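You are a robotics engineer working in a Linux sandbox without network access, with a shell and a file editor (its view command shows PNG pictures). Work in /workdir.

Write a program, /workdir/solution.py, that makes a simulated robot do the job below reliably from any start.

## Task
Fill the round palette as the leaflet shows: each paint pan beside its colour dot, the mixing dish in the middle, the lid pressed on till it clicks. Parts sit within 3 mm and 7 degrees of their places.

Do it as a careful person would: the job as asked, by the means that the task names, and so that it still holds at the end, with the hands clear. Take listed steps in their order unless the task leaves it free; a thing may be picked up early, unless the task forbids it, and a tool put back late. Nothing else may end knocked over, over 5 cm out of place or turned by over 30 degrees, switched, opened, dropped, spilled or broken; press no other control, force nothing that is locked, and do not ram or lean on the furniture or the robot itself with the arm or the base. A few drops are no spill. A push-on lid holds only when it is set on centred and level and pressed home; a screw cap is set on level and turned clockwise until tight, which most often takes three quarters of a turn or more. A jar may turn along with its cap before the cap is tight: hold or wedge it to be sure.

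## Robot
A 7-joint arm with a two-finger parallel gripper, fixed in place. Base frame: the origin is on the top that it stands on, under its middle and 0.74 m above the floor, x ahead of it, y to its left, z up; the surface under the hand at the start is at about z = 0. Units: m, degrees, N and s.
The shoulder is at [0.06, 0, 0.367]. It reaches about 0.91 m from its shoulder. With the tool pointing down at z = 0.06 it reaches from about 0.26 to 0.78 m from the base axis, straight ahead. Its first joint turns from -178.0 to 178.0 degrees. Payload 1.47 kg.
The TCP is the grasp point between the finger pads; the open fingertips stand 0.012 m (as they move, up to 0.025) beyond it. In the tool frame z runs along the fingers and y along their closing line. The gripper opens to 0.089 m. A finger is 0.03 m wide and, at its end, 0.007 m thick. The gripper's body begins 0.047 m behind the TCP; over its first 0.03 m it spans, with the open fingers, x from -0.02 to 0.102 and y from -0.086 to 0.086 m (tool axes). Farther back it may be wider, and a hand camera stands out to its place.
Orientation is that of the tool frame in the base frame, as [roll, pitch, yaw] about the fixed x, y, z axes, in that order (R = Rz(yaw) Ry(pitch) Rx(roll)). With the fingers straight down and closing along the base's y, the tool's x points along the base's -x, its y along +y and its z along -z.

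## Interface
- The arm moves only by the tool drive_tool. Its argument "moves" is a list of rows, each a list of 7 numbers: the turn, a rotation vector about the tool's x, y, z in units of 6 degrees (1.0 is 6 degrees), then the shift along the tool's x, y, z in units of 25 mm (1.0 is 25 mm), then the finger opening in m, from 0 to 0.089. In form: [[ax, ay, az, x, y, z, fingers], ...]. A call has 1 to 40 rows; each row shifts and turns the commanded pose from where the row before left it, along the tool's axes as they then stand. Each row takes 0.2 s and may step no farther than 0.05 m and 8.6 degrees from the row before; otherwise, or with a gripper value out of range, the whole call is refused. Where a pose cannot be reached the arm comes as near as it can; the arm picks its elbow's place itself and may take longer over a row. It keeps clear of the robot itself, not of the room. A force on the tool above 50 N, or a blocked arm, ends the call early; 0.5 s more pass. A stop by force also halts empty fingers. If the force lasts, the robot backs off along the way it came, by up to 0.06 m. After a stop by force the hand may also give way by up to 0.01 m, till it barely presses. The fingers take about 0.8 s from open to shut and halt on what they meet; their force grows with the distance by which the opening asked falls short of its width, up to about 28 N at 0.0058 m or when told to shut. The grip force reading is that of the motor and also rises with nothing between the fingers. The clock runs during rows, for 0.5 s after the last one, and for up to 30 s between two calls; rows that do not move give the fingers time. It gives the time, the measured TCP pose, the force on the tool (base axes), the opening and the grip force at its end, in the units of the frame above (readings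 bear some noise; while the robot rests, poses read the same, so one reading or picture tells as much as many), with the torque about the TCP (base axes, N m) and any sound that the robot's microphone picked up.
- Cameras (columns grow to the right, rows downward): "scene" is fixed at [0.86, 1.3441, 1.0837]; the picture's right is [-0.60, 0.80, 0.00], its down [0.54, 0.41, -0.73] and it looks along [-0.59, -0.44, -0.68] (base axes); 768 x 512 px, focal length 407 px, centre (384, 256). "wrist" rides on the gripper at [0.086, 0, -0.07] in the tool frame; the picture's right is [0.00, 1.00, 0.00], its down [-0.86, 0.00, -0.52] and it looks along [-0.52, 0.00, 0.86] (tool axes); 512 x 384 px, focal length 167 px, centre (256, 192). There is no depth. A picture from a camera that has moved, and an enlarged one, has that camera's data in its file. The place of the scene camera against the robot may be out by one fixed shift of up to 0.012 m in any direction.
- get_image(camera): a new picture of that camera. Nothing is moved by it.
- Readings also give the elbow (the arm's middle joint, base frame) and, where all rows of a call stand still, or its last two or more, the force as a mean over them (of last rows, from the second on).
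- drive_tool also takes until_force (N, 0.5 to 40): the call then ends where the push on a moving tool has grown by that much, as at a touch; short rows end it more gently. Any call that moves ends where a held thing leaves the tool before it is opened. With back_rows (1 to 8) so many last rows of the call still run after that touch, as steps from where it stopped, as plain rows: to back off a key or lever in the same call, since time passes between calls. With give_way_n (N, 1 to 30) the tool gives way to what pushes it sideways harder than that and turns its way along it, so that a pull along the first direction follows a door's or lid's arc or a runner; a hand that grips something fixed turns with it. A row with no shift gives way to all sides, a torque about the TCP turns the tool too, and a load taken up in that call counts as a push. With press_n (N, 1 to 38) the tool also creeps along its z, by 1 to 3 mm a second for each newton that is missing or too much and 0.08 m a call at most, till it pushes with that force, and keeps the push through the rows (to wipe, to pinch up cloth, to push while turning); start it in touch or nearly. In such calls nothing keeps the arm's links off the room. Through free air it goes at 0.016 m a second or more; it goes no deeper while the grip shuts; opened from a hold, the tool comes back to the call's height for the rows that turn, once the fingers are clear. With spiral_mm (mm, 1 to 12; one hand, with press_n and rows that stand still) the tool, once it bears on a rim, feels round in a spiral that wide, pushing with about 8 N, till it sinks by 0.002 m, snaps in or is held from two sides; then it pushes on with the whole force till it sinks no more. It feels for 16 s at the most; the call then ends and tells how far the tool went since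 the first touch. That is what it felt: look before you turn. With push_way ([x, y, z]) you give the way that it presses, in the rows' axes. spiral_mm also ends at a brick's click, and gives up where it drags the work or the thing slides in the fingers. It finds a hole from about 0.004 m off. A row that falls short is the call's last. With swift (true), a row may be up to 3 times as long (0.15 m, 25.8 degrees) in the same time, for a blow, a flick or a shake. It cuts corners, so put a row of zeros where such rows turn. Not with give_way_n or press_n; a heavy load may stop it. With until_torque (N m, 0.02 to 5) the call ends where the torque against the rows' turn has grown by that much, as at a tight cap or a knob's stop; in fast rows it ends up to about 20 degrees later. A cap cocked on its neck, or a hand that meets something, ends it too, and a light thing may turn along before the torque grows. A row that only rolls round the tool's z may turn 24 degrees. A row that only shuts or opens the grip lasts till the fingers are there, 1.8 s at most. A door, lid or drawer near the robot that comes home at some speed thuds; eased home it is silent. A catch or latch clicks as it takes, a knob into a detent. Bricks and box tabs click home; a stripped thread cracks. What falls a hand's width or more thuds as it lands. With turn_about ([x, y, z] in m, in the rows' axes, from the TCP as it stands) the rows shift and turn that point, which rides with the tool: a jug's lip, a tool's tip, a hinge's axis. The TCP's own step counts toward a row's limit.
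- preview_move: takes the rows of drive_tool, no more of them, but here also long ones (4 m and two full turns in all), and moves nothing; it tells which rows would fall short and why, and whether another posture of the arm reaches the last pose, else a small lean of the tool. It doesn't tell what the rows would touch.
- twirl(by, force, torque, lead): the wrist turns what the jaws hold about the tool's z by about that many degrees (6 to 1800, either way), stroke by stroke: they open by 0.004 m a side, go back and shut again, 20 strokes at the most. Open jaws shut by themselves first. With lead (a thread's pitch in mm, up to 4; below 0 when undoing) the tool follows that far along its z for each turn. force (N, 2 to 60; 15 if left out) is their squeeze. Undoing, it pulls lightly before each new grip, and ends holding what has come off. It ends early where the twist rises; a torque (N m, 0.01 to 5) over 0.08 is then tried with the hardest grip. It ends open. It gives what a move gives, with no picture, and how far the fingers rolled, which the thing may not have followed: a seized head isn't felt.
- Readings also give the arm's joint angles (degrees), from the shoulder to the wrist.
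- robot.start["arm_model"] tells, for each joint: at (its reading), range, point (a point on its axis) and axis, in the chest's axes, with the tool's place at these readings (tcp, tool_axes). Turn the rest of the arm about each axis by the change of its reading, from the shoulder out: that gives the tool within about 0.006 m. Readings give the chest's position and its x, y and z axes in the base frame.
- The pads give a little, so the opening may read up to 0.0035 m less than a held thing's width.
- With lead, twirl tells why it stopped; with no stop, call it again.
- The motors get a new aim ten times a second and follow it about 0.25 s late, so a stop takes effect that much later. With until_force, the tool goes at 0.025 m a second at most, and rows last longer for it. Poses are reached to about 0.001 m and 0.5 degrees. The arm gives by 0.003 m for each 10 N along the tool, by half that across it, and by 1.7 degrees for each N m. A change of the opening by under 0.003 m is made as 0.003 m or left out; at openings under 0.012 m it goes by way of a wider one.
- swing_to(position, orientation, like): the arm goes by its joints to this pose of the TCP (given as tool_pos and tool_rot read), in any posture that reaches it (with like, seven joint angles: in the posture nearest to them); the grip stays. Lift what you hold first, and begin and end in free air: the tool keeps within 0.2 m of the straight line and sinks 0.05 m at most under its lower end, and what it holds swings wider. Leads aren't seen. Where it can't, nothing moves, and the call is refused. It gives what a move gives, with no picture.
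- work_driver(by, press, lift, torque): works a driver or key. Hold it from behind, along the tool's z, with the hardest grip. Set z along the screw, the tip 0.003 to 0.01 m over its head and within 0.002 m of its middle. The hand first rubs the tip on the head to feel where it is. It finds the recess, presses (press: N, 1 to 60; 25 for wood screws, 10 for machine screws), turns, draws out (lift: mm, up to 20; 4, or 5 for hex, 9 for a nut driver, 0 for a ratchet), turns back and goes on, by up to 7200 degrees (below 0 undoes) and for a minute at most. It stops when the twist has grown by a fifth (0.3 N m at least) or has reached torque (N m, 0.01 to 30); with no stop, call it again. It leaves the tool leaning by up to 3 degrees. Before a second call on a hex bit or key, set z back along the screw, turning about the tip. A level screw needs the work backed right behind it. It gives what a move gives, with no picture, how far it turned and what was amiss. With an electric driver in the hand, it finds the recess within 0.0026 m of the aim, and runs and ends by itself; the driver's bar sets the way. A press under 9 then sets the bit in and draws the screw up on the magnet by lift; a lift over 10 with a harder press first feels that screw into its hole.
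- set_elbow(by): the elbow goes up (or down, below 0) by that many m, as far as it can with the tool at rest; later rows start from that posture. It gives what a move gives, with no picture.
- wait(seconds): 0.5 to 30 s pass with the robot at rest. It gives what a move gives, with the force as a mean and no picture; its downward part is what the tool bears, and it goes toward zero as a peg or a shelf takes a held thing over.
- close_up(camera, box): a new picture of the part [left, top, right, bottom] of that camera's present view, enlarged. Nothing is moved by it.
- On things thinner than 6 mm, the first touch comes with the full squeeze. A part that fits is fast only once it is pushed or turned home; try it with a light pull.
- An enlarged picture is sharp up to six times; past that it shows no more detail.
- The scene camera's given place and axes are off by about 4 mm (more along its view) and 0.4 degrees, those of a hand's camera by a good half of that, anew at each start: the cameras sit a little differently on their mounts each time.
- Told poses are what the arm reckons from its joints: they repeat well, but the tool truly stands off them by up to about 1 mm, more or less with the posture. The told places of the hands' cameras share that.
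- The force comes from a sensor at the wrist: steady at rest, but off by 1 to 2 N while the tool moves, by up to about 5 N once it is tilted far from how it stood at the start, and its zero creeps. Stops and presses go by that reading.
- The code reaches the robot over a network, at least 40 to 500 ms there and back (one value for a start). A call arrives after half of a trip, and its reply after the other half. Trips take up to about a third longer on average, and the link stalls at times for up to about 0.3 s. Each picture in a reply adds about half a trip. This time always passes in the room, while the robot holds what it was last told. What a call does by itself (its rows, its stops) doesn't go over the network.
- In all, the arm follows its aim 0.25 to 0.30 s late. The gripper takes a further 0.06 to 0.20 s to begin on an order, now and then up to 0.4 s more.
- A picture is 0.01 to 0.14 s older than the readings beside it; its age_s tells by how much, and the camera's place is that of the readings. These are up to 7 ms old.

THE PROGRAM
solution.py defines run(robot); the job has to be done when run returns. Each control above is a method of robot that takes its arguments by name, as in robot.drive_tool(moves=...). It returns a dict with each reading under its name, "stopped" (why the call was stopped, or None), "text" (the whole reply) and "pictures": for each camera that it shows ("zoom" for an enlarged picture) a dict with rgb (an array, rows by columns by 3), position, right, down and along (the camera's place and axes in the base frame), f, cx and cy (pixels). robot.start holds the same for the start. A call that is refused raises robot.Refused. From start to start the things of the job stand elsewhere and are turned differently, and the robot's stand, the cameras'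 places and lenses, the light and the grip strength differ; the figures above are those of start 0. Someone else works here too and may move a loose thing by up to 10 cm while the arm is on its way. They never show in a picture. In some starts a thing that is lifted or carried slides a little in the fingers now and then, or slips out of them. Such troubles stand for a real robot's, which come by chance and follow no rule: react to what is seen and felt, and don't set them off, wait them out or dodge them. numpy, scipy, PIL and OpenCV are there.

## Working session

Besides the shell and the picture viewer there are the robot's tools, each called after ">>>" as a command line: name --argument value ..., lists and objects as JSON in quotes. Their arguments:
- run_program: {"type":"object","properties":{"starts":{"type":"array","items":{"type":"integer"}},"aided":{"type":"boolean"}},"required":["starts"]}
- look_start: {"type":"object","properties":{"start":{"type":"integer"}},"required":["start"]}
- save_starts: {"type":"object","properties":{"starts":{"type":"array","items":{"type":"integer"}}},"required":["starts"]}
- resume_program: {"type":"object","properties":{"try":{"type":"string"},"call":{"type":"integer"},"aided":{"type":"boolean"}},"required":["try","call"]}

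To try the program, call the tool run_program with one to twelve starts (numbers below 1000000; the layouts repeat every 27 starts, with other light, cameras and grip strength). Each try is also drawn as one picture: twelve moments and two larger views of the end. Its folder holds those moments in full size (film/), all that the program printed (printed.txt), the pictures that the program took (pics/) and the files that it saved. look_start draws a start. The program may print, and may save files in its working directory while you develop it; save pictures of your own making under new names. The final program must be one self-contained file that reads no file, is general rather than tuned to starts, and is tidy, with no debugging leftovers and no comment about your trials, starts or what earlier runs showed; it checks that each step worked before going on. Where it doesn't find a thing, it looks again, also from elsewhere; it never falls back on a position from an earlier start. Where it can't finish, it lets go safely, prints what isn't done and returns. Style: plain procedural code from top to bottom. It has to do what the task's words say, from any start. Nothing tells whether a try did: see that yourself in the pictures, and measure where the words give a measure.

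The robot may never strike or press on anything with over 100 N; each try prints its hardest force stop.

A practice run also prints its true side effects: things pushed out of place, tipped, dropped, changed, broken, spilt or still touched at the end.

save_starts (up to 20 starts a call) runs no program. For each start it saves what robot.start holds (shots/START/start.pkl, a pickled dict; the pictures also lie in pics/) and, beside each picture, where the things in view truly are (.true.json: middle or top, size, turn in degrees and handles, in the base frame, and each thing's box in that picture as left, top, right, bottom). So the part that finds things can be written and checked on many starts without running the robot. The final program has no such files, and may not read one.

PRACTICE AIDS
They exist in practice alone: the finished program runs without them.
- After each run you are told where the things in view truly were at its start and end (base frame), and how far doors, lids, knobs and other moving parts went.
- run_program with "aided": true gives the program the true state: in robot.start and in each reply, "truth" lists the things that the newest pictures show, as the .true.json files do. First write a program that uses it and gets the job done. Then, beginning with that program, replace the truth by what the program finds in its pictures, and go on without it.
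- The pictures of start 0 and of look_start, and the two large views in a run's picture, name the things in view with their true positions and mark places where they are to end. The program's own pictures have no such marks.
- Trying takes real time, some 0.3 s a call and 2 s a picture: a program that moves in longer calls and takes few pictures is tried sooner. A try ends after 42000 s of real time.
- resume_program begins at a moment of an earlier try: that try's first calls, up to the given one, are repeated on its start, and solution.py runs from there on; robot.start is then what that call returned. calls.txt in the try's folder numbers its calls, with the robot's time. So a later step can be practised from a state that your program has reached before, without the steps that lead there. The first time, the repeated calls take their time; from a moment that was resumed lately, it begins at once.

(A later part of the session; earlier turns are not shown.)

```bash
cd /workdir && cat src/e_parts.py src/f_know.py
```

```text
# ---------------------------------------------------------------- pans, dish and lid in pictures

SUPPORT = {"pan": 0.8, "dish": 0.7, "lid": 0.55}  # the share of a part's outline that has to show


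def outline_seen(kind, pose, eye, pixel=0.0):
    """The edges of a part that show from the eye, in its frame, and the ways in which they brighten."""
    if kind == "pan":
        return pan_outline(PAN_RIM + pixel / 2, 12, 2 * MM)  # blur widens the thin white rim
    if kind == "dish":
        return ring(48) * DISH_RADIUS, -ring(48)
    outward = np.vstack([ring(32), ring(48)])
    radius, top, foot = np.repeat([[KNOB_RADIUS, 0, KNOB_HEIGHT - MM], [LID_RADIUS, KNOB_HEIGHT, HEIGHT["lid"] - MM]],
                                  [32, 48], axis=0).T
    facing = outward @ carry_over(np.linalg.inv(pose), eye[None])[0] > radius
    return outward * radius[:, None] - np.outer(np.where(facing, foot, top), UP), outward


def edge_misfit(pose, view):
    """How far the edges found in a picture lie from the part's own, in its plane."""
    to_part = np.linalg.inv(pose)
    eye, ray = carry_over(to_part, view.eye[None])[0], view.rays @ to_part[:3, :3].T
    hit = eye + ray * ((view.points[:, 2] - eye[2]) / ray[:, 2])[:, None]
    if view.kind == "pan":
        return ((hit - view.points) * view.ways).sum(1)
    return length(hit[:, :2]) - length(view.points[:, :2])


def fit_views(views, guess, expected=None, trust=None):
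    """The pose that fits edges from one or more pictures, drawn towards the expected pose as far as that is trusted."""
    if expected is None:
        expected, trust = level(guess), [1, 1, 20 * MM, 20 * DEG, 20 * DEG, 10]

    def misfit(x):
        pose, spread = guess @ nudge(x[:6]), x[6:]
        edges = np.concatenate([edge_misfit(pose, view) / view.noise - blur for view, blur in zip(views, spread)])
        return np.r_[np.sign(edges) * np.sqrt(np.log1p(edges ** 2)), difference(expected, pose) / trust, spread / 0.4]

    fit = least_squares(misfit, np.zeros(6 + len(views)), x_scale=[MM] * 3 + [DEG] * 3 + [1] * len(views),
                        ftol=1e-4, max_nfev=25)
    return guess @ nudge(fit.x[:6]), fit.cost


def track(kind, picture, guess, reach=3 * MM, expected=None, trust=None):
    """Fit a part's edges in one picture from a guess. The view's support is the share of them that agree."""
    eye, pose = place(camera(picture)), guess
    pixel = length(eye - place(guess)) / picture.f
    noise = 0.1 * MM + 0.25 * pixel
    for span in (reach, max(reach / 2, 1.2 * MM), 1.0 * MM):
        points, ways = outline_seen(kind, pose, eye, pixel)
        spots, directions = carry_over(pose, points), ways @ pose[:3, :3].T
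        shown = in_frame(picture, np.array([spots, spots + directions * (2 * MM if kind == "lid" else 0)])).all(0)
        if shown.mean() < 0.5:
            return None
        offset, strength = edges_along(picture, spots, directions, span, first=kind == "pan")
        sharp = shown & (strength > 0.03)
        if sharp.sum() < 12:
            return None
        pixels = project(picture, spots + directions * offset[:, None])[sharp]
        view = SimpleNamespace(kind=kind, picture=picture, eye=eye, rays=rays(picture, pixels), points=points[sharp],
                               ways=ways[sharp], noise=max(noise, span / 6))
        pose = fit_views([view], pose, expected, trust)[0]
    view.pose = pose
    agreeing = (np.abs(edge_misfit(pose, view)) < 2 * noise).sum()
    view.support = agreeing / max(shown.sum(), (0.8 if expected is None else 0.5) * len(shown))
    view.colour = colour_of(kind, picture, pose)
    return view


def colour_of(kind, picture, pose):
    """A pan's paint against its white rim; the dish or the lid's knob against what surrounds it."""
    def sample(points):
        return colours_at(picture, carry_over(pose, points)[None])[0]

    if kind == "pan":
        inside = np.median(sample(np.vstack([pan_outline(inset * MM, 8)[0] for inset in (4, 6)])), 0)
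        rim = np.array([sample(pan_outline(inset * PAN_RIM, 8, 3 * MM)[0]) for inset in (0.3, 0.5, 0.7)]).max(0)
        return inside / (np.percentile(rim, 70, axis=0) + 1)
    radius = DISH_RADIUS if kind == "dish" else KNOB_RADIUS
    inside = np.median(sample(np.vstack([ring(16) * radius * share for share in (0.3, 0.6, 0.85)])), 0)
    return inside / (np.median(sample(ring(24) * (radius + 8 * MM)), 0) + 1)


def rounded_profile(polygon):
    """A polygon's middle, the matrix that undoes its stretch, and its radii all round once that is undone."""
    m = cv2.moments((polygon / MM).astype(np.float32))
    middle = np.array([m["m10"], m["m01"]]) / m["m00"] * MM
    values, vectors = np.linalg.eigh(np.array([[m["mu20"], m["mu11"]], [m["mu11"], m["mu02"]]]) / m["m00"] * MM * MM)
    undo = vectors / (2 * np.sqrt(np.maximum(values, 1e-12))) @ vectors.T
    flat = (polygon - middle) @ undo
    radii = np.interp(np.arange(72) * 5 * DEG, np.arctan2(flat[:, 1], flat[:, 0]), length(flat), period=2 * np.pi)
    return middle, undo, radii


def spot_parts(picture, kinds=("pan", "dish", "lid"), floor=BOARD_TOP):
    """Views of everything in a picture that has the outline of a part and stands about as high as floor."""
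    image = cv2.GaussianBlur(picture.rgb.astype(np.float32), (0, 0), 0.8)
    darkest, redness = image.min(2), (image[..., 0] + 10) / (image[..., 1] + 10)
    masks = [darkest > limit for limit in np.geomspace(20, 245, 30)] + [redness > limit for limit in (1.3, 1.45, 1.6)]
    shapes = {"pan": pan_outline(PAN_RIM, 30, 0.7 * MM)[0], "dish": ring(72) * DISH_RADIUS, "lid": ring(72) * KNOB_RADIUS}
    models = {kind: rounded_profile(shapes[kind][:, :2]) for kind in kinds}
    guesses = []
    for mask in masks:
        for contour in cv2.findContours(mask.astype(np.uint8), cv2.RETR_LIST, cv2.CHAIN_APPROX_NONE)[0]:
            if not 30 < len(contour) < 1500 or cv2.contourArea(contour) < 0.6 * cv2.contourArea(cv2.convexHull(contour)):
                continue
            hull = cv2.convexHull(contour)[:, 0].astype(float)
            hull = np.linspace(hull, np.roll(hull, -1, 0), 8, endpoint=False).transpose(1, 0, 2).reshape(-1, 2)
            if cv2.contourArea(contour) < 80 or rays(picture, hull)[:, 2].max() > -0.3:
                continue
            for kind in kinds:
                guesses += match_outline(kind, models[kind], picture, hull, floor)
    views, tried = [], []
    for _, kind, guess, outline in sorted(guesses, key=lambda entry: entry[0]):
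        if (sum(other == kind and length(place(guess) - spot) < 12 * MM for other, spot in tried) >= 2
                or any(view.kind == kind and length(place(guess) - place(view.pose)) < 15 * MM for view in views)):
            continue
        tried.append((kind, place(guess)))
        view = track(kind, picture, guess if kind == "lid" else fit_views([outline], guess)[0])
        if believable(view, floor) and not any(
                other.kind == kind and length(place(other.pose) - place(view.pose)) < 15 * MM for other in views):
            views.append(view)
    return views


def match_outline(kind, model, picture, pixels, floor):
    """If a blob could be that kind of part, seen aslant: [(how badly it fits, kind, level pose, outline)]."""
    top = floor + HEIGHT[kind] - (KNOB_HEIGHT / 2 if kind == "lid" else 0)
    middle, undo, radii = rounded_profile(on_plane(picture, pixels, shift(z=top))[:, :2])
    misfit = (radii[(np.arange(72)[:, None] + np.arange(72)) % 72] - model[2]).std(1)
    stretch = np.linalg.inv(undo) @ turn("z", misfit.argmin() * 5 * DEG)[:2, :2] @ model[1]
    left, scales, right = np.linalg.svd(stretch)
    if misfit.min() > 0.045 or not (0.82 < scales[0] < (1.9 if kind == "lid" else 1.35) and 0.5 < scales[1] < 1.25):
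        return []
    spin, eye = left @ right, place(camera(picture))
    pose = shift(*(middle - stretch @ model[0]), floor + HEIGHT[kind]) @ turn("z", np.arctan2(spin[1, 0], spin[0, 0]))
    points, ways = outline_seen(kind, pose, eye)
    seen = np.c_[(points[:, :2] - model[0]) @ stretch.T + middle, np.full(len(points), top)]
    outline = SimpleNamespace(kind=kind, eye=eye, rays=unit(seen - eye), points=points, ways=ways, noise=2 * MM)
    return [(misfit.min() + 0.1 * abs(np.log(scales[0])), kind, pose, outline)]


def believable(view, floor=BOARD_TOP):
    if view is None or tilt(view.pose) > 50 * DEG or not -0.025 < place(view.pose)[2] - HEIGHT[view.kind] - floor < 0.05:
        return False
    if view.support < SUPPORT[view.kind]:
        return False
    if view.kind == "pan":
        return paint_misfit(view).min() < 0.7 and not is_empty_pocket(view)
    if view.kind == "dish":
        return view.colour.min() > 1.05
    return view.colour[0] > 1.2 * view.colour[1]


def paint_misfit(view):
    return colour_distance(view.colour, world.dot_colours)


def is_empty_pocket(view):
    """An empty pocket looks like a grey pan, but larger."""
    if np.ptp(view.colour) > 0.15 or view.colour.min() < 0.35:
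        return False
    walls = world.palette @ shift(z=WALL_TOP)
    corners = project(view.picture, carry_over(view.pose, pan_outline(PAN_RIM, 2)[0]))
    corners = on_plane(view.picture, corners, walls)
    pockets = carry_over(walls @ POCKETS, pan_outline(-0.5 * MM, 2)[0])
    return length(pockets - corners).max(1).min() < 3.5 * MM


# ---------------------------------------------------------------- keeping track of the parts

GROUND = ground_grid([0.06, 0.0], 0.9, 0.02, BOARD_TOP).reshape(-1, 3)
GROUND = GROUND[(length(GROUND - [0.06, 0.0, 0.0]) < 0.9) & (length(GROUND) > 0.14)]


def turned_like(pose, other, kind):
    """A round part's pose is given the heading of another pose; a pan's is left as it is."""
    return pose if kind == "pan" or other is None else pose @ turn("z", heading(other) - heading(pose))


def on_palette(pose):
    return length((place(pose) - place(world.palette))[:2]) < PALETTE_RADIUS


def remember(part, view):
    """Take a new view of a part that is not held, together with the earlier ones if it has not moved since."""
    views = [old for old in part.views if length(place(old.pose) - place(view.pose)) < 0.02][-2:] + [view]
    while True:
        pose = min((fit_views(views, each.pose) for each in views), key=lambda fit: fit[1])[0]
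        if len(views) == 1 or all(np.percentile(np.abs(edge_misfit(pose, each)), 65) < 0.5 * MM + 2 * each.noise
                                  for each in views):
            break
        views = views[1:]
    floors = np.array([0.0, BOARD_TOP]) + HEIGHT[part.kind]
    top = floors[np.abs(floors - place(pose)[2]).argmin()]
    if tilt(pose) < 6 * DEG and abs(top - place(pose)[2]) < 4 * MM and not on_palette(pose):
        flat = shift(z=top - place(pose)[2]) @ level(pose)
        pose = fit_views(views, flat, flat, [1, 1, 0.3 * MM, 0.1 * DEG, 0.1 * DEG, 10])[0]
    part.pose, part.views, part.last_seen = turned_like(pose, part.pose, part.kind), views, place(pose)


def forget(part):
    part.pose, part.views, part.seated = None, [], False


def looks_bare(picture, spots):
    """For spots on the board: whether the picture shows them, and whether it shows nothing but board there."""
    patches = spots[:, None] + np.vstack([ring(6) * 0.012, ring(16) * 0.03])
    colours = colours_at(picture, patches) + 5
    hue = length(unit(colours) - unit(world.board_colour + 5)).max(1)
    shown = in_frame(picture, patches).all(1) & in_sight(place(picture.told), spots)
    return shown, (hue < 0.07) & (colours.sum(2).min(1) > 0.5 * colours.sum(2).max(1))


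def register(picture):
    """Note the loose parts and the bare stretches of board that a picture shows. Returns the parts' names."""
    seated = [part for part in world.parts.values() if part.seated]
    views = [view for view in spot_parts(picture) if not any(
        view.kind == part.kind and length(place(view.pose) - place(part.pose)) < 12 * MM for part in seated)]
    pans = [view for view in views if view.kind == "pan"]
    misfit = np.array([paint_misfit(view) for view in pans]).reshape(-1, len(PAINTS))
    named = {list(PAINTS)[k]: pans[i] for i, k in zip(*linear_sum_assignment(misfit))
             if misfit[i, k] < misfit[i].min() + 0.15}
    for view in sorted(views, key=lambda view: view.support):
        if view.kind != "pan":
            named[view.kind] = view
    named = {name: view for name, view in named.items() if not world.parts[name].seated}
    for name, view in named.items():
        remember(world.parts[name], view)

    cells = np.flatnonzero(length(GROUND - place(world.palette)) < 0.4)
    shown, bare = looks_bare(picture, GROUND[cells])
    world.bare[cells[shown]] = bare[shown]
    return set(named)


def observe(part, picture):
    """Bring a part's pose up to date from a picture of its place. Tells whether the part shows there."""
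    view = track(part.kind, picture, part.pose)
    shows = believable(view) and (part.kind != "pan" or list(PAINTS)[paint_misfit(view).argmin()] == part.name)
    if shows:
        remember(part, view)
    return shows


def locate_palette(picture=None):
    """Bring the palette's pose, and that of all that sits in it, up to date. Tells whether its dots showed."""
    guess = world.palette
    for _ in range(2):
        picture = picture or snap_around(place(guess), 0.11)
        numbers, pixels = find_dots(picture, guess)
        if len(numbers) >= 3:
            pose, misfit = fit_palette([(picture, numbers, pixels)], guess)
            colours = dot_colours(picture, pose)[numbers]
            unlike = [colour_distance(colours, world.dot_colours[numbers - k]).mean() for k in range(12)]
            if misfit < 0.8 * MM and np.argmin(unlike) == 0:
                for part in world.parts.values():
                    if part.seated:
                        part.pose = pose @ np.linalg.inv(world.palette) @ part.pose
                world.palette = pose
                return True
        guess, picture = spot_palette(snap()), None
        if guess is None:
            break
    return False


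def search(parts, near):
    """Look over the table, outwards from a point, until all these parts are found. Tells whether they were."""
    near = place(world.palette) if near is None else near
    set_fingers(WIDE_OPEN)
    tops = GROUND + UP * HEIGHT["pan"]
    distance = length(GROUND - near)
    earlier = []
    for slant in (0, 30 * DEG):
        unseen = (distance < 0.65) & (leaflet_gap(tops) > 0.01) & (stand_gap(tops) > 0.01)
        for _ in range(30):
            if all(part.pose is not None for part in parts):
                return True
            if not unseen.any():
                break
            cells = np.flatnonzero(unseen)
            cells = cells[np.argsort(distance[cells])][:400]
            covered = length(GROUND[cells, None] - GROUND[cells]) < 0.12
            middle = cells[(covered @ np.exp(-distance[cells] / 0.1)).argmax()]
            unseen[length(GROUND - GROUND[middle]) < 0.03] = False
            try:
                picture = look_at(tops[middle], 0.3, 0.17, [old for old, spot in earlier
                                                            if length(spot - tops[middle]) < 0.1], slant)
            except Trouble:
                unseen[length(GROUND - GROUND[middle]) < 0.1] = False
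                continue
            earlier.append((picture, tops[middle]))
            register(picture)
            cells = np.flatnonzero(unseen & (length(tops - place(picture.told)) < 0.48))
            patches = tops[cells, None] + ring(6) * 0.028
            unseen[cells[(in_frame(picture, patches) & in_sight(place(picture.told), patches)).all(1)]] = False
    return all(part.pose is not None for part in parts)
```

```bash
cd /workdir && cat src/f_plan.py src/g_setup.py
```

```text
# ---------------------------------------------------------------- choosing a grip and a way

# Finger openings: to come down round a part, what it measures, and to let go of it.
APPROACH = {"pan": 0.047, "dish": 0.066, "lid": 0.040}
WIDTH = {"pan": 0.036, "dish": 0.053, "lid": 0.024}
RELEASE = {"pan": 0.042, "dish": 0.059, "lid": 0.034}
STAND_OFF = 0.09
HOVER = 0.029  # a carried part's foot above the dots: clear of everything that is in the palette


def grips_for(kind):
    """Tool poses in a part's frame, how much each is disliked, and whether it can take the part into the palette."""
    pitches = {25: 0, 35: 0.15, 15: 0.2, 0: 0.4, 45: 0.5, 55: 1.0, 65: 2.0, -25: 1.0, -35: 1.2, -45: 1.5}
    if kind == "pan":
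        stances = [(shift(x) @ turn("z", flip), 100 * abs(x), True) for x in (0, -3 * MM, 3 * MM) for flip in (0, np.pi)]
        stances += [(turn("z", 90 * DEG - side * PAN_TAPER) @ shift(11 * MM, side * 4.5 * MM, -3 * MM) @ turn("z", flip),
                     0.3, False) for side in (-1, 1) for flip in (0, np.pi)]
    else:
        stances = [(turn("z", yaw * DEG), 0, True) for yaw in range(0, 360, 15)]
    if kind == "lid":
        pitches = {0: 0, 15: 0.3, 25: 0.6, 35: 1.0, -15: 1.0, -25: 1.5}
    depth = {"pan": 9 * MM, "dish": 10 * MM, "lid": 13 * MM}[kind]
    grips, dislike, fitting = [], [], []
    for pitch, cost in pitches.items():
        # The finger's lowest corner goes to the depth, with the part of the pad that bears centred on the part.
        lean, side = abs(pitch) * DEG, np.copysign(1, pitch)
        bearing = min(depth / max(np.tan(lean), 1e-6), 2 * FINGER_HALF * np.cos(lean)) - depth * np.tan(lean)
        grip = (shift(-side * bearing / 2, 0, -depth) @ downward(0.0, pitch * DEG)
                @ shift(side * FINGER_HALF, 0, -fingertip(WIDTH[kind])))
        for stance, extra, fits in stances:
            grips.append(stance @ grip)
            dislike.append(cost + extra)
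            fitting.append(fits and pitch >= 0)
    return np.array(grips), np.array(dislike), np.array(fitting)


def stance_cost(poses, away, opening, skip):
    """How awkward or crowded it is for the hand to come to each pose from a shift away (inf: it cannot)."""
    total = np.zeros(len(poses))
    for share in (0, 1, 0.15, 0.4):
        left = np.flatnonzero(np.isfinite(total))
        moved = (shift(*np.transpose(share * away)) @ poses)[left]
        gap = clearance(moved, hand_shape(opening, fine=share < 0.3), skip)
        crowding = np.where(gap < 0, np.inf, np.maximum(1 - gap / (5 * MM), 0) ** 2)
        total[left] += crowding + (inverse(moved)[1] / 2 if share in (0, 1) else 0)
    return total


def seats(part):
    """Where a part belongs; for the round ones, turned every way."""
    top = world.palette @ shift(z=SEATED_TOP[part.kind])
    if part.kind == "pan":
        return (top @ POCKETS[list(PAINTS).index(part.name)])[None]
    return top @ turn("z", np.arange(0, 360, 15) * DEG)


def seating_cost(part, tools):
    return stance_cost(tools, UP * (HOVER + 0.01), RELEASE[part.kind], [part.name])


def parking_places(part):
    """Poses on the bare board from which a part can be taken into the palette, and what that will cost."""
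    radius = LID_RADIUS if part.kind == "lid" else DISH_RADIUS
    spots = GROUND[world.bare]
    spots = spots[np.abs(length(spots - [*SHOULDER[:2], 0]) - 0.43) < 0.22]
    room = room_gap(spots + UP * 0.015, [part.name]) - radius
    worth = (np.minimum(room, 0.045) - 0.1 * np.abs(length(spots - [*SHOULDER[:2], 0]) - 0.42)
             - 0.03 * length(spots - part.last_seen))
    under = length(spots[:, None] - GROUND) < radius
    worth += 0.1 * (under & world.bare).sum(1) / under.sum(1) * (part.kind == "lid")
    worth[room < 0.012] = -np.inf
    grips, dislike, fitting = grips_for(part.kind)
    grips, dislike = grips[fitting], dislike[fitting]
    onward = np.zeros(len(grips)) if part.kind != "pan" else seating_cost(part, seats(part)[0] @ grips)
    best = np.argsort(dislike + onward)[:4]
    places, costs = [], []
    while len(places) < 4 and np.isfinite(worth).any():
        spot = spots[worth.argmax()]
        worth[length(spots - spot) < 0.07] = -np.inf
        poses = shift(*spot[:2], BOARD_TOP + HEIGHT[part.kind]) @ turn("z", np.arange(0, 360, 30) * DEG)
        cost = stance_cost((poses[:, None] @ grips[best]).reshape(-1, 4, 4), UP * STAND_OFF, APPROACH[part.kind], [part.name])
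        places.append(poses)
        costs.append((cost.reshape(len(poses), -1) + (dislike + onward)[best]).min(1) + 0.2 * len(places))
    return np.reshape(places, (-1, 4, 4)), np.ravel(costs)


def route(part, grip, start, goal):
    """Tool poses that carry a part, as low as is safe, from a lifted pose to above a goal; or None."""
    hover = hovering(part, goal)
    a, b = place(start), place(hover)
    spin = wrap(heading(hover) - heading(start))
    aside = np.cross(UP, unit(b - a + 1e-9))
    share = np.linspace(0, 1, 25)[:, None]
    lean = Rotation.from_matrix(level(start)[:3, :3].T @ start[:3, :3]).as_rotvec()
    hand = hand_shape(WIDTH[part.kind])
    best, best_cost = None, np.inf
    for rise in (0, 0.02, 0.06):
        for bulge, (begin, end), whole in ((bulge, window, whole) for bulge in (0, 0.06, -0.06, 0.14, -0.14)
                                           for window in ((0, 1), (0.5, 1), (0, 0.5)) for whole in (0, 1)):
            progress = np.clip((share[:, 0] - begin) / (end - begin), 0, 1)
            points = a + share * (b - a) + 4 * share * (1 - share) * bulge * aside
            points[1:-1, 2] = b[2] + rise
            poses = shift(*points.T) @ turn("z", heading(start) + progress * (spin - whole * np.copysign(2 * np.pi, spin)))
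            poses[:, :3, :3] = poses[:, :3, :3] @ Rotation.from_rotvec(np.outer(1 - progress, lean)).as_matrix()
            q, cost = inverse(poses @ grip)
            steps = np.abs(np.diff(q, axis=0))
            total = cost.max() + 0.1 * steps.sum() + 2 * abs(bulge)
            if total >= best_cost or steps[:, 6].max() > 75 * DEG or steps[:, [1, 3, 4, 5]].max() > 50 * DEG:
                continue
            gaps = clearance(poses @ grip, hand, [part.name])
            if (gaps.min() > min(gaps[0], gaps[-1], 6 * MM) - MM
                    and clearance(poses[1:], part_shape(part.kind), [part.name]).min() > 6 * MM):
                best, best_cost = poses @ grip, total
        if best is not None:
            return best[[1, *range(2, len(best), 2)]]
    return None


def hovering(part, goal):
    return shift(*place(goal)[:2], place(world.palette)[2] + HOVER + HEIGHT[part.kind]) @ turn("z", heading(goal))


def deliveries(part, grip, start, fits, parking):
    """Ways on for a part in that grip, to its seat if the grip fits and else to a parking place; the best first."""
    goals, costs = (seats(part), 0.0) if fits else parking
    rolls = inverse(np.array([start, *goals]) @ grip)[0][:, 6]
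    costs = costs + seating_cost(part, goals @ grip) + 0.2 * np.abs(rolls[1:] - rolls[0])
    for k in np.argsort(costs)[:4]:
        if np.isfinite(costs[k]):
            way = route(part, grip, start, goals[k])
            if way is not None:
                yield SimpleNamespace(goal=goals[k], fits=fits, way=way)


def ways_in(part, skew):
    """The grips that the hand can get to, from above or along its fingers, when it leans sideways by skew."""
    grips, dislike, fitting = grips_for(part.kind)
    sideways = np.arctan2(grips[:, 1, 1], grips[:, 0, 1])
    stances = turn("z", sideways) @ turn("y", skew) @ turn("z", -sideways) @ grips
    tools = part.pose @ stances
    rise = place(hovering(part, part.pose))[2] - place(part.pose)[2]
    options = []
    for extra, away in ((0, np.tile(UP, (len(tools), 1))), (0.3, -tools[:, :3, 2])):
        cost = dislike + extra + 8 * abs(skew) + stance_cost(tools, away * STAND_OFF, APPROACH[part.kind], [part.name])
        for failed in part.failed_grips:
            alike = length(tools[:, :3, 2] - failed[:3, 2]) + length(tools[:, :3, 1] - failed[:3, 1])
            cost += 3 * np.maximum(1 - alike / 0.35, 0) * (length(place(tools) - place(failed)) < 0.04)
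        lift = away * np.clip(rise / np.maximum(away[:, 2:], 0.1), 0.01, STAND_OFF)
        for share in (0.2, 0.4, 0.7) if extra else ():
            lifted = shift(*(share * lift).T) @ part.pose
            cost[clearance(lifted, part_shape(part.kind), [part.name], floor=-1) < 2 * MM] = np.inf
        options += [SimpleNamespace(cost=cost[k], grip=grips[k], stance=stances[k], fitting=fitting[k],
                                    away=away[k], lift=lift[k]) for k in np.flatnonzero(np.isfinite(cost))]
    return options


def cheapest(options):
    return sorted(options, key=lambda option: option[0])


def plan_fetch(part, homeward):
    """How to take a part: straight into the palette if a grip allows it, else to where it can be gripped anew."""
    options = ways_in(part, 0.0)
    if all(option.cost > 2.5 for option in options):
        options += ways_in(part, 12 * DEG) + ways_in(part, -12 * DEG)
    direct = [option for option in options if option.fitting and homeward]
    onward = np.zeros(len(direct))
    if direct and part.kind == "pan":
        onward = seating_cost(part, seats(part)[0] @ np.array([option.grip for option in direct]))
    direct = cheapest((option.cost + cost, True, option) for option, cost in zip(direct, onward) if np.isfinite(cost))
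    staged = cheapest((option.cost + 5, False, option) for option in options)
    parking = None
    for _, fits, plan in cheapest(direct[:14] + staged[:14]):
        if not fits and parking is None:
            parking = parking_places(part)
        for delivery in deliveries(part, plan.grip, shift(*plan.lift) @ grasp_pose(part, plan) @ np.linalg.inv(plan.grip),
                                   fits, parking):
            plan.delivery = delivery
            return plan
    return None


def grasp_pose(part, plan, share=0.0):
    """The tool's pose round a part, or that share of the way back to where it stands off."""
    return shift(*plan.away * STAND_OFF * share) @ part.pose @ plan.stance


# ---------------------------------------------------------------- first look round

def wake(robot):
    arm.robot, arm.sounds, arm.load = robot, "", None
    note(robot.start)
    arm.aim, arm.opening, arm.camera_error = arm.pose, WIDE_OPEN, np.eye(4)
    arm.lens = read_picture(robot.start["pictures"]["wrist"])
    arm.mount = np.linalg.inv(arm.pose) @ arm.lens.told
    world.palette = world.leaflet = None
    world.parts = {name: SimpleNamespace(name=name, kind="pan" if name in PAINTS else name, pose=None, views=[],
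                                         last_seen=None, seated=False, failed_grips=[])
                   for name in [*PAINTS, "dish", "lid"]}
    world.bare = np.zeros(len(GROUND), bool)


def overview(bearing, pitch=20 * DEG, aside=0.0):
    """A wide picture from above everything that stands on the table."""
    swing(shift(*SHOULDER[:2], TALLEST + 0.08) @ turn("z", bearing) @ shift(0.33 + 0.25 * np.sin(pitch), aside) @ downward(0.0, pitch))
    return snap()


def find_palette_and_leaflet():
    drive(shift(z=max(TALLEST + 0.08 - place(arm.pose)[2], 0)) @ arm.pose)
    glimpse = spot_palette(arm.lens)
    bearings = [] if glimpse is None else [np.arctan2(*(place(glimpse) - SHOULDER)[1::-1])]
    for bearing in bearings + [0.0, -50 * DEG, 50 * DEG, -100 * DEG, 100 * DEG, -150 * DEG]:
        world.palette = spot_palette(overview(bearing))
        if world.palette is not None:
            break
    else:
        raise Trouble("the palette is nowhere to be seen")
    bearing = np.arctan2(*(place(world.palette) - SHOULDER)[1::-1])
    for swerve, pitch in ((0, 30), (-30, 35), (30, 35), (0, 50)):
        pair = [overview(bearing + swerve * DEG, pitch * DEG, aside) for aside in (-0.05, 0.05)]
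        world.leaflet = measure_leaflet(pair)
        if world.leaflet is not None:
            return
    raise Trouble("the leaflet is nowhere to be seen")


def calibrate_camera():
    """Find how the hand's camera truly sits, and the palette's exact pose, from several views of the dots."""
    sightings = []
    for distance, slant in ((0.30, 0), (0.20, 30), (0.20, 30), (0.28, 35), (0.17, 10), (0.20, 35), (0.24, 20), (0.18, 0)):
        picture = look_at(place(world.palette), distance, 0.12, [seen[0] for seen in sightings], slant * DEG)
        numbers, pixels = find_dots(picture, world.palette)
        if len(numbers) < 6:
            palette = spot_palette(snap())
            if palette is not None and length(place(palette) - place(world.palette)) > 6 * MM:
                world.palette, sightings = palette, []
            continue
        sightings.append((picture, numbers, pixels))
        world.palette, misfit = fit_palette(sightings, world.palette, calibrate=True)
        if len(sightings) >= 5 and misfit < 0.6 * MM:
            world.dot_colours = np.median([dot_colours(seen[0], world.palette) for seen in sightings], 0)
            surroundings = carry_over(world.palette, ring(24) * (PALETTE_RADIUS + 0.02))[None]
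            world.board_colour = np.median([colours_at(seen[0], surroundings)[0] for seen in sightings], (0, 1))
            return
    raise Trouble("the palette's dots cannot be measured")
```

```bash
cd /workdir && cat src/h_move.py src/i_task.py
```

```text
# ---------------------------------------------------------------- taking a part

def sight(part, radius):
    """Look at a part's place from where the hand is. Tells whether the part shows there."""
    picture = snap_around(place(part.pose), radius + (LID_RADIUS if part.kind == "lid" else DISH_RADIUS))
    return part.name in register(picture) or observe(part, picture)


def come_to(part, plan):
    """Bring the open fingers close to a part, looking on the way. Tells whether the plan still holds."""
    planned = part.pose
    set_fingers(APPROACH[part.kind])
    swing(grasp_pose(part, plan, 1.0))
    for share, radius in ((0.4, 0.055), (None, 0.02)):
        if not sight(part, radius) and part.name not in register(snap()):
            forget(part)
            raise Trouble("it is not where it was")
        change = difference(planned, part.pose)
        way = np.array([grasp_pose(part, plan, share) for share in (0, 0.1, 0.2, 0.4)])
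        if (length(change[:3]) > 15 * MM or length(change[3:]) > 15 * DEG
                or clearance(way, hand_shape(arm.opening, fine=True), [part.name]).min() < -1.5 * MM):
            return False
        if share and not drive(grasp_pose(part, plan, share), step=0.01, until_force=5):
            raise Trouble("the hand is held up on its way down")
    return True


def take(part, plan):
    tool = grasp_pose(part, plan)
    lifted = shift(*plan.lift) @ tool
    if not in_reach(tool, lifted, *plan.delivery.way, plan.delivery.goal @ plan.grip):
        raise Trouble("the arm would fall short")
    drive(tool, step=3 * MM, until_force=4)
    if length(place(arm.pose) - place(tool)) > 2.5 * MM:
        raise Trouble("the fingers meet something")
    width = set_fingers(WIDTH[part.kind] - 9 * MM)
    if not -4 * MM < width - WIDTH[part.kind] < 3 * MM:
        set_fingers(APPROACH[part.kind])
        raise Trouble("the fingers do not close on it")
    arm.load, arm.grip = part, plan.grip
    forget(part)
    carry([lifted], step=0.01)


def holding():
    return arm.load is not None and arm.reply["opening"] > arm.opening + 2 * MM


def held_pose():
    return arm.pose @ np.linalg.inv(arm.grip)


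def carry(way, **options):
    arrived = drive(*way, **options)
    if not holding():
        raise Trouble("it has slipped out of the fingers")
    if not arrived:
        raise Trouble("the hand is held up while it carries")


def measure_grip(part):
    """See how the part truly sits in the fingers. Tells whether it could be made out."""
    expected = held_pose()
    floor = place(expected)[2] - HEIGHT[part.kind]
    picture = snap_around(place(expected), 0.11 if part.kind == "lid" else 0.04)
    view = track(part.kind, picture, expected, 3 * MM, expected, np.array([4 * MM, 4 * MM, 2 * MM, 3 * DEG, 3 * DEG, 5 * DEG]))
    if view is None or view.support < SUPPORT[part.kind] - 0.1:
        views = [view for view in spot_parts(picture, [part.kind], floor) if length(place(view.pose) - place(expected)) < 0.02]
        view = max(views, key=lambda view: view.support, default=None)
    if view is not None:
        arm.grip = np.linalg.inv(turned_like(view.pose, expected, part.kind)) @ arm.pose
    return view is not None


# ---------------------------------------------------------------- setting a part down

def lower(part, goal):
    """Bring the held part straight down on a goal until it bears. Tells whether it got there."""
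    tool = goal @ arm.grip
    carry([hovering(part, goal) @ arm.grip], step=0.01)
    if drive(shift(z=9 * MM) @ tool, step=3 * MM, until_force=4):
        drive(shift(z=-2 * MM) @ tool, step=1 * MM, until_force=10)
    if not holding():
        raise Trouble("it has slipped out of the fingers")
    return place(arm.pose)[2] - place(tool)[2] < 4 * MM


def let_go():
    part, arm.load = arm.load, None
    part.pose, part.last_seen = held_pose(), place(held_pose())
    set_fingers(RELEASE[part.kind])


def withdraw():
    """Draw the empty hand back into free air by the clearest way."""
    if place(arm.pose)[2] > 0.11:
        return
    back, outward = -arm.pose[:3, 2], unit(place(arm.pose) * [1, 1, 0])
    ways = np.array([between(arm.aim, shift(*unit(way) * STAND_OFF) @ arm.aim, 12)
                     for way in (UP, back, UP + back, UP + outward, UP - outward)])
    room = np.minimum(clearance(ways, hand_shape(arm.opening, fine=True)), 3 * MM).sum(1)
    way = ways[np.argmax(room - np.arange(len(ways)) * MM - np.isinf(inverse(ways[:, -1])[1]))]
    drive(*way[[0, 1, 2, 4, 7, 11]])


def next_delivery(part, homeward):
    """A way on for the held part from where it is now."""
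    for fits in (True, False)[not homeward:]:
        for delivery in deliveries(part, arm.grip, held_pose(), fits, None if fits else parking_places(part)):
            if in_reach(*delivery.way, delivery.goal @ arm.grip):
                return delivery
    raise Trouble("there is nowhere to put it")


def deliver(part, delivery):
    """Carry the held part on and set it down; on the board if it will not go into its seat."""
    for attempt in range(6):
        carry(delivery.way)
        goal, before = delivery.goal, world.palette
        ready = measure_grip(part) or not delivery.fits
        if delivery.fits:
            ready = locate_palette() and ready
            goal = world.palette @ np.linalg.inv(before) @ goal
        ready = ready and clearance(goal @ arm.grip, hand_shape(RELEASE[part.kind], fine=True), [part.name]) > -2.5 * MM
        if ready and length((place(goal) - place(held_pose()))[:2]) < 0.02:
            if lower(part, goal):
                let_go()
                withdraw()
                return
            carry([shift(z=place(hovering(part, goal) - held_pose())[2]) @ arm.aim], step=0.01)
            world.bare[length((GROUND - place(goal))[:, :2]) < 0.05] = False
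        delivery = next_delivery(part, homeward=delivery.fits and ready and attempt < 2)
    raise Trouble("it cannot be set down")


def back_off():
    """After trouble: stand whatever is still held on what is under it, and draw the hand back."""
    part = arm.load
    if holding():
        drive(shift(z=HEIGHT[part.kind] - place(held_pose())[2]) @ arm.aim, step=2 * MM, until_force=4)
        let_go()
    elif part is not None:
        arm.load, part.last_seen = None, place(held_pose())
    withdraw()


# ---------------------------------------------------------------- the job

def in_place(part):
    """Whether a part is seen to sit in its seat, with a margin to spare."""
    error = difference(turned_like(seats(part)[0], part.pose, part.kind), part.pose)
    return length(error[:3]) < 2.4 * MM and length(error[3:]) < (2 if part.kind == "lid" else 5) * DEG


def move(part, plan):
    """Take a part and set it down as planned, then see where it has come to rest."""
    tool = grasp_pose(part, plan)
    try:
        if not come_to(part, plan):
            withdraw()
            return
        take(part, plan)
    except Trouble:
        part.failed_grips.append(tool)
        raise
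    deliver(part, plan.delivery)
    if on_palette(part.pose) and not locate_palette():
        inspect([])
    if not observe(part, snap_around(place(part.pose), 0.11 if part.kind == "lid" else 0.04)) and not sight(part, 0.05):
        forget(part)
        raise Trouble("it is not where it was set down")
    part.seated = in_place(part)


def make_room(part):
    """With no grip to be had on a part: look closer, and if that does not help move a neighbour away."""
    pictures, spot = [], place(part.pose)
    for slant in (15 * DEG, 35 * DEG):
        pictures.append(look_at(spot, 0.18, 0.11, pictures, slant))
        register(pictures[-1])
    if part.pose is None or plan_fetch(part, homeward=True) is not None:
        return
    gaps = {other.name: part_gap(other, spot[None])[0] for other in world.parts.values()
            if other is not part and other.pose is not None}
    for name in sorted(gaps, key=lambda name: gaps[name] + world.parts[name].seated):
        plan = plan_fetch(world.parts[name], homeward=False) if gaps[name] < 0.07 else None
        if plan is not None:
            return move(world.parts[name], plan)
    raise Trouble("there is no way to take it")


def bring_home(part):
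    """Keep at a part until it sits in its place, or until nothing more can be tried."""
    for _ in range(12):
        try:
            if part.pose is None and not search([part], part.last_seen):
                return
            if len(part.views) > 1 and in_place(part):
                part.seated = True
                return
            plan = plan_fetch(part, homeward=True)
            if plan is None:
                make_room(part)
            else:
                move(part, plan)
        except Trouble as trouble:
            print(f"{part.name}: {trouble}")
            back_off()
        if part.seated:
            return


def inspect(parts):
    """Look the palette over from two sides, and note which of these parts truly sit in their places."""
    set_fingers(WIDE_OPEN)
    tried, pictures = [], []
    for distance, slant in ((0.22, 10), (0.22, 30), (0.2, 20), (0.3, 0), (0.35, 20), (0.2, 30), (0.2, 10)):
        tried.append(look_at(place(world.palette), distance, 0.11, tried, slant * DEG))
        before = world.palette
        if locate_palette(tried[-1]):
            pictures = pictures + tried[-1:] if length(place(world.palette) - place(before)) < 5 * MM else []
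        if len(pictures) == 2:
            break
    else:
        raise Trouble("the palette cannot be made out")
    for part in parts:
        if part.seated:
            part.views = []
            if any([observe(part, picture) for picture in pictures]):
                part.seated = in_place(part)
            else:
                forget(part)


def fill(names):
    """Seat these parts in their order. Tells whether a last look finds them all in place."""
    parts = [world.parts[name] for name in names]
    for _ in range(3):
        for part in parts:
            if not part.seated:
                bring_home(part)
        inspect(parts)
        if all(part.seated for part in parts):
            return True
    return False


def press(lid, force):
    """Push straight down on the lid's knob with the shut fingertips."""
    set_fingers(0.0)
    tools = level(lid.pose) @ downward(np.arange(0, 360, 15) * DEG) @ shift(z=-fingertip(0.0))
    cost = stance_cost(tools, UP * 0.06, 0.0, ["lid"]) + 0.3 * length(inverse(tools)[0] - arm.q)
    tool = tools[cost.argmin()]
    swing(shift(z=0.06) @ tool)
    if not sight(lid, 0.02) or not in_place(lid):
        lid.seated = False
        raise Trouble("the lid is not centred")
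    tool[:3, 3] = place(lid.pose) + UP * fingertip(0.0)
    if drive(shift(z=4 * MM) @ tool, step=4 * MM, until_force=5):
        drive(shift(z=-20 * MM) @ tool, step=0.7 * MM, until_force=force)
    drive(shift(z=0.06) @ tool)


def close_lid():
    """Set the lid on and press it till it clicks. Tells whether it did."""
    lid = world.parts["lid"]
    arm.sounds = ""
    for force in (37, 40, 40, 40):
        if not lid.seated:
            bring_home(lid)
        try:
            if lid.seated:
                press(lid, force)
        except Trouble as trouble:
            print(f"lid: {trouble}")
            back_off()
        if "snap" in arm.sounds or "click" in arm.sounds:
            return True
        lid.seated = lid.seated and force < 40
    return False


def run(robot):
    wake(robot)
    closed = False
    try:
        find_palette_and_leaflet()
        calibrate_camera()
        search(world.parts.values(), place(world.palette))
        closed = fill(PAINTS) and fill([*PAINTS, "dish"]) and close_lid()
    except (Trouble, robot.Refused) as trouble:
        print(f"Giving up: {trouble}")
        back_off()
    set_fingers(WIDE_OPEN)
    if place(arm.pose)[2] < 0.2 and clearance(shift(z=0.08) @ arm.aim, hand_shape(WIDE_OPEN)) > 0.01:
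        drive(shift(z=0.08) @ arm.aim)
    if closed:
        print("Done: the palette is filled and its lid has clicked.")
    else:
        missing = [part.name for part in world.parts.values() if not part.seated]
        print(f"Not done: the lid is not pressed on; not in place: {', '.join(missing) or 'nothing'}.")
```

```bash
cd /workdir && cat devwrap.py dev.py an.py ed.py show.py t_plan.py t_bias.py; ls runs
```

```text
import pickle as _pickle, traceback as _tb, time as _time, sys as _sys, copy as _copy
np.set_printoptions(precision=4,suppress=True,linewidth=170)
_LOG=[];_TRUTH={};_NOTES=[]
def tag(t): _LOG[-1]['tag']=t
def _say(*a): _NOTES.append(f"{len(_LOG)-1:4d} {arm.reply['time']:6.1f} "+' '.join(str(x) for x in a))
def _light(w):
    w=_copy.copy(w);w.parts={n:_copy.copy(p) for n,p in w.parts.items()}
    for p in w.parts.values():
        p.views=[SimpleNamespace(**{k:x for k,x in vars(v).items() if k!='picture'}) for v in p.views]
    return w
def _who():
    f=_sys._getframe(2);out=[]
    while f and len(out)<3:
        n=f.f_code.co_name
        if n not in('snap','snap_around','call','_keep','_w','drive','<genexpr>','<listcomp>'): out.append(n)
        f=f.f_back
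    return '<'.join(out[:2])
class _Proxy:
    def __init__(s,robot):
        s._r=robot;s.start=robot.start;s.Refused=robot.Refused;s._keep('start',{},robot.start)
    def _keep(s,name,kw,r):
        for t in r.get('truth',[]): _TRUTH[t['name']]=t
        e=dict(name=name,kw=kw,r={k:v for k,v in r.items() if k not in('pictures','truth')},T=dict(_TRUTH),tag=_who(),pics={})
        for c,p in r.get('pictures',{}).items():
            if name in('start','get_image','close_up'): e['pics'][c]={**p,'rgb':cv2.imencode('.png',p['rgb'])[1]}
        if e['pics'] and name!='start':
            e['state']=_pickle.dumps(dict(pose=arm.pose,opening=arm.reply['opening'],err=arm.camera_error,world=_light(world),grip=getattr(arm,'grip',None),load=arm.load and arm.load.name))
        _LOG.append(e)
        if name!='start' and (r.get('heard') or (r.get('stopped') and 'until_force' not in kw)): _say('!!',e['tag'],r.get('stopped'),r.get('heard'))
    def __getattr__(s,name):
        f=getattr(s._r,name)
        def call(**kw):
            try: r=f(**kw)
            except s.Refused as e:
                _LOG.append(dict(name=name,kw=kw,refused=str(e),pics={},tag=''));_say('REFUSED',name,e);raise
            s._keep(name,kw,r);return r
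        return call
def _err(part,pose):
    t=_TRUTH.get({'dish':'mixing dish','lid':'clear palette lid'}.get(part.name,part.name+' paint pan'))
    if t is None or pose is None: return ''
    e=(place(pose@shift(z=-HEIGHT[part.kind]/2))-t['centre'])*1000
    return f"err {e.round(1)} tilt {tilt(pose)/DEG:.1f}/{t['tilt']}"+(f" yaw {wrap(heading(pose)-t['yaw']*DEG)/DEG:.1f}" if part.kind=='pan' else '')
def _six(d): return np.r_[d[:3]*1000,d[3:]/DEG].round(1)
def _wrap(name,after,before=None):
    f=globals()[name]
    def _w(*a,**k):
        b=before(*a,**k) if before else None
        try: r=f(*a,**k)
        except Trouble as e: _say(name,'TROUBLE',e);raise
        t=after(r,b,*a,**k)
        if t: _say(name,t)
        return r
    globals()[name]=_w
_wrap('plan_fetch',lambda r,b,p,homeward:f"{p.name} at {place(p.pose).round(3)} "+('NONE' if r is None else f"pitch {np.degrees(np.arcsin(r.grip[2,0])):.0f} cost {r.cost:.1f} fits {r.delivery.fits} along {r.away[2]<.999} skew {np.abs(r.stance-r.grip).max()>1e-3}"))
_wrap('come_to',lambda r,b,p,pl:f"{r} {_err(p,p.pose)}")
_wrap('take',lambda r,b,p,pl:f"opening {arm.reply['opening']}")
_wrap('measure_grip',lambda r,b,p:f"{r} change {_six(difference(np.linalg.inv(b),np.linalg.inv(arm.grip)))} {_err(p,held_pose())}",lambda p:arm.grip)
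_wrap('locate_palette',lambda r,b,*a:'' if r and length(difference(b,world.palette)[:3])<.0012 else f"{r} moved {_six(difference(b,world.palette))}",lambda *a:world.palette)
_wrap('lower',lambda r,b,p,g:f"{r} off {_six(difference(g,held_pose()))} F {arm.reply['wrist_force']} {'stop' if arm.reply['stopped'] else ''}")
_wrap('in_place',lambda r,b,p:'' if r and _sys._getframe(2).f_code.co_name=='inspect' else f"{p.name} {r} {_six(difference(turned_like(seats(p)[0],p.pose,p.kind),p.pose))} {_err(p,p.pose)}")
_wrap('search',lambda r,b,ps,n:f"{r} calls {len(_LOG)-b}",lambda *a:len(_LOG))
_wrap('inspect',lambda r,b,ps:f"unseated {[p.name for p in ps if not p.seated]}")
_wrap('in_reach',lambda r,b,*a:'' if r else 'NO '+_LOG[-1]['r']['text'][:300])
_wrap('press',lambda r,b,l,f:f"{f} sounds {arm.sounds}")
_wrap('deliver',lambda *a:'');_wrap('make_room',lambda *a,**k:'done')
_run=run
def run(robot):
    t=_time.time()
    try: _run(_Proxy(robot))
    except Exception: print(_tb.format_exc()[-900:])
    finally:
        _pickle.dump(_LOG,open('log.pkl','wb'));open('notes.txt','w').write('\n'.join(_NOTES)+'\n')
        print('calls',len(_LOG),'pics',sum(bool(e['pics']) for e in _LOG),'robot time',arm.reply['time'],'real',round(_time.time()-t))
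import pickle,time,json,sys,glob
def boot(parts='abcdefghij'):
    g={}
    src=''.join(open(f).read() for f in sorted(glob.glob('/workdir/src/*.py')) if f.split('/')[-1][0] in parts)
    exec(compile(src,'sol','exec'),g)
    g['np'].set_printoptions(precision=4,suppress=True,linewidth=190)
    g['arm'].camera_error=g['np'].eye(4);g['world'].palette=None;g['world'].leaflet=None;g['world'].parts={};g['arm'].sounds='';g['arm'].load=None
    return g
def truth_of(s):
    T={}
    for c in('scene','wrist'):
        for t in json.load(open(f'/workdir/shots/{s}/pics/000_{c}.true.json'))['things']: T[t['name']]=t
    return T
import cv2,numpy as np
from mont import mont
def calls(run): return pickle.load(open(glob.glob(f'/workdir/runs/{run}*/log.pkl')[0],'rb'))
def pictures(g,run):
    "pictures of a run; each has .tag .T(truth) .state .i"
    out=[]
    for i,e in enumerate(calls(run)):
        if 'state' not in e: continue
        st=pickle.loads(e['state']);raw=dict(list(e['pics'].values())[0]);raw['rgb']=cv2.imdecode(raw['rgb'],1)
        g['arm'].pose=st['pose'];g['arm'].reply={'opening':st['opening']}
        p=g['read_picture'](raw);p.tag=e['tag'];p.T=e['T'];p.state=st;p.i=i;out.append(p)
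    return out
def restore(g,p):
    st=pickle.loads(pickle.dumps(p.state))
    g['arm'].camera_error=st['err'];g['world'].__dict__.update(st['world'].__dict__);g['arm'].pose=st['pose']
def bgr(p): return np.ascontiguousarray(p.rgb[...,::-1])
def label(im,t): cv2.putText(im,t,(4,16),0,.55,(0,0,0),3);cv2.putText(im,t,(4,16),0,.55,(0,255,255),1);return im
import sys,glob,re
"anomalies in notes: an.py RUN [from to]"
f=glob.glob(f'/workdir/runs/{sys.argv[1]}*/notes.txt')
for fn in sorted(f):
    L=open(fn).read().splitlines();print('==',fn.split('/')[-2])
    if len(sys.argv)>2:
        for l in L:
            if int(sys.argv[2])<=int(l.split()[0])<=int(sys.argv[3]): print(l[:200])
        continue
    plan=None;last=None
    for l in L:
        w=l.split()
        if w[2]=='plan_fetch': plan=l
        bad=('TROUBLE' in l or 'REFUSED' in l or ('!!' in l and 'press<' not in l) or ' NO ' in l or 'NONE' in l or (w[2] in('come_to','measure_grip','lower','search') and w[3]=='False') or w[2] in('locate_palette','make_room') or (w[2]=='inspect' and '[]' not in l) or (w[2]=='in_place' and w[4]=='False' and 'fits True' in (plan or '')) or (w[2]=='press' and 'snap' not in l))
        if w[2]=='measure_grip':
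            v=[abs(float(x)) for x in re.search(r'\[(.*?)\]',l).group(1).split()]
            bad=bad or max(v[:3])>2.5 or max(v[3:])>3
        if bad:
            key=' '.join(w[2:])
            if key==last: continue
            last=key
            if plan and plan!=l: print('  ',plan[:130])
            print(l[:190]);plan=plan if w[2]=='x' else (None if plan else None)
def sub(p,*pairs):
    p='/workdir/src/'+p;s=open(p).read()
    for a,b in zip(pairs[::2],pairs[1::2]):
        assert a in s,(p,a)
        s=s.replace(a,b)
    open(p,'w').write(s)
from dev import *
g=boot();P=pictures(g,sys.argv[1])
a=int(sys.argv[2]) if len(sys.argv)>2 else 0;b=int(sys.argv[3]) if len(sys.argv)>3 else 10**6
ims=[label(bgr(p),f'{p.i} {p.tag} z{p.f/166.6:.1f}') for p in P if a<=p.i<=b]
n=len(ims);cols=2 if n<=4 else 3 if n<=9 else 4 if n<=16 else 5
M=mont(ims,cols)
if M.shape[1]>2000: M=cv2.resize(M,None,fx=2000/M.shape[1],fy=2000/M.shape[1],interpolation=cv2.INTER_AREA)
cv2.imwrite('m1.png',M)
from dev import *
g=boot();globals().update(g)
import re
def layout(s):
    "true layout from saved starts and runs"
    T=truth_of(s)
    for f in glob.glob('runs/*_start*/log.pkl'):
        if int(re.search(r'start(\d+)',f).group(1))%27==s and int(f[5:8])>=11 and int(f[5:8])<=13:
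            L=pickle.load(open(f,'rb'))
            for e in L:
                for n,t in e.get('T',{}).items(): T.setdefault(n,t)
    return T
def setup(s):
    T=layout(s)
    lid=T['clear palette lid']
    if 'round palette' in T: c=T['round palette']['centre'];yaw=T['round palette']['yaw']
    else:
        d=pickle.load(open(f'shots/{s}/start.pkl','rb'));note(d);p=spot_palette(read_picture(d['pictures']['wrist']))
        if p is None: c=[.444,.023];yaw=-135
        else: c=place(p);yaw=round((heading(p)/DEG-90)/45)*45
    B=shift(c[0],c[1],0)@turn('z',yaw*DEG)
    world.palette=B@shift(z=DOT_HEIGHT)@turn('z',90*DEG)
    world.leaflet=SimpleNamespace(pose=B@shift(-.003,.182),slope=60*DEG,half_width=.214,depth=.16)
    world.parts={}
    for n in [*PAINTS,'dish','lid']:
        kind='pan' if n in PAINTS else n
        t=T.get({'dish':'mixing dish','lid':'clear palette lid'}.get(n,n+' paint pan'))
        if t is None:
            xy={'orange':(.225,-.11,-20),'green':(.29,-.11,-20),'grey':(.355,-.11,-8),'purple':(.155,-.11,-8)}[n]
            pose=B@shift(xy[0],xy[1],.026)@turn('z',xy[2]*DEG)
        else:
            l=carry_over(np.linalg.inv(B),np.array([t['centre']]))[0];out=np.array([np.sign(l[0]),0,0]) if abs(l[0])-.395>abs(l[1])-.165 else np.array([0,np.sign(l[1]),0])
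            ax=np.cross(UP,B[:3,:3]@out)
            pose=shift(*t['centre'])@nudge(np.r_[0,0,0,ax*t['tilt']*DEG])@turn('z',t['yaw']*DEG)@shift(z=HEIGHT[kind]/2-.0005*(kind=='pan'))
        world.parts[n]=SimpleNamespace(name=n,kind=kind,pose=pose,views=[],last_seen=place(pose),seated=False,failed_grips=[])
    l=carry_over(np.linalg.inv(B),GROUND);world.bare=(abs(l[:,0])<.365)&(abs(l[:,1])<.135)
    return B
def pitch_of(grip): return round(np.degrees(np.arcsin(grip[2,0])))
def solve():
    out=[]
    for p in world.parts.values():
        txt=p.name[:3]
        for k in range(4):
            pl=plan_fetch(p,True)
            if pl is None: txt+=' FAIL';p.pose=seats(p)[0];break
            if np.abs(pl.stance-pl.grip).max()>1e-3: txt+='~'
            txt+=f"{'' if pl.delivery.fits else '*'}{pitch_of(pl.grip)}{'/' if pl.away[2]<.999 else ''}"+(f"({pl.cost:.1f})" if pl.cost>2.5 else '')+' '
            p.pose=pl.delivery.goal;p.last_seen=place(p.pose)
            if pl.delivery.fits: break
        else: txt+='LOOP'
        out.append(txt.strip())
    return out
if __name__=='__main__':
  for s in map(int,sys.argv[1:]):
    setup(s);t=time.time();print(s,'|'.join(solve()),round(time.time()-t))
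from dev import *
g=boot();globals().update(g)
def tname(n): return n.replace(' paint pan','')
def samples(run):
    for p in pictures(g,run):
        if not p.tag.startswith(('sight','move<','look_at<search','look_at<insp','measure_grip')): continue
        restore(g,p)
        for n,t in p.T.items():
            if 'pan' not in n or t['tilt']: continue
            z={.018:.026,.029:.037,.009:.017}.get(t['centre'][2])
            if z is None: continue
            pose=shift(*t['centre'][:2],z)@turn('z',t['yaw']*DEG)
            if in_frame(p,carry_over(pose,pan_outline(0,4)[0])).all() and in_sight(place(p.told),place(pose)): yield p,tname(n),pose
if __name__=='__main__':
  rows=[]
  for r,run in enumerate(sys.argv[1:]):
    for p,n,pose in samples(run):
        v=track('pan',p,pose,3*MM,pose,np.array([1,1,.01*MM,.01*DEG,.01*DEG,1]))
        if v is None or v.support<.7: continue
        v.points=v.points.copy();eye=carry_over(np.linalg.inv(v.pose),v.eye[None])[0];d=length(eye);pixel=d/p.f
        res=(edge_misfit(v.pose,v)-pixel/2)/MM   # against the plain rim
        sides=[np.median(res[(v.ways@w)>.99]) if ((v.ways@w)>.99).sum()>4 else np.nan for w in pan_outline(0,1)[1]]
        lean=np.abs(eye[:2]/eye[2])
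        rows.append([r,list(PAINTS).index(n),pixel/MM,d,(sides[0]+sides[2])/2,(sides[1]+sides[3])/2,lean[1],lean[0],p.f/166.6])
  R=np.array(rows);R=R[np.isfinite(R).all(1)];np.save('bias.npy',R)
002_start1
004_start0
005_start11
006_start11
007_start11
008_start11
009_start11
010_start11
011_start18
011_start23
012_start0
012_start10
012_start12
012_start13
012_start20
012_start5
012_start8
012_start9
013_start10
013_start13
013_start35
014_start11
015_start36
015_start43
015_start47
015_start50
```

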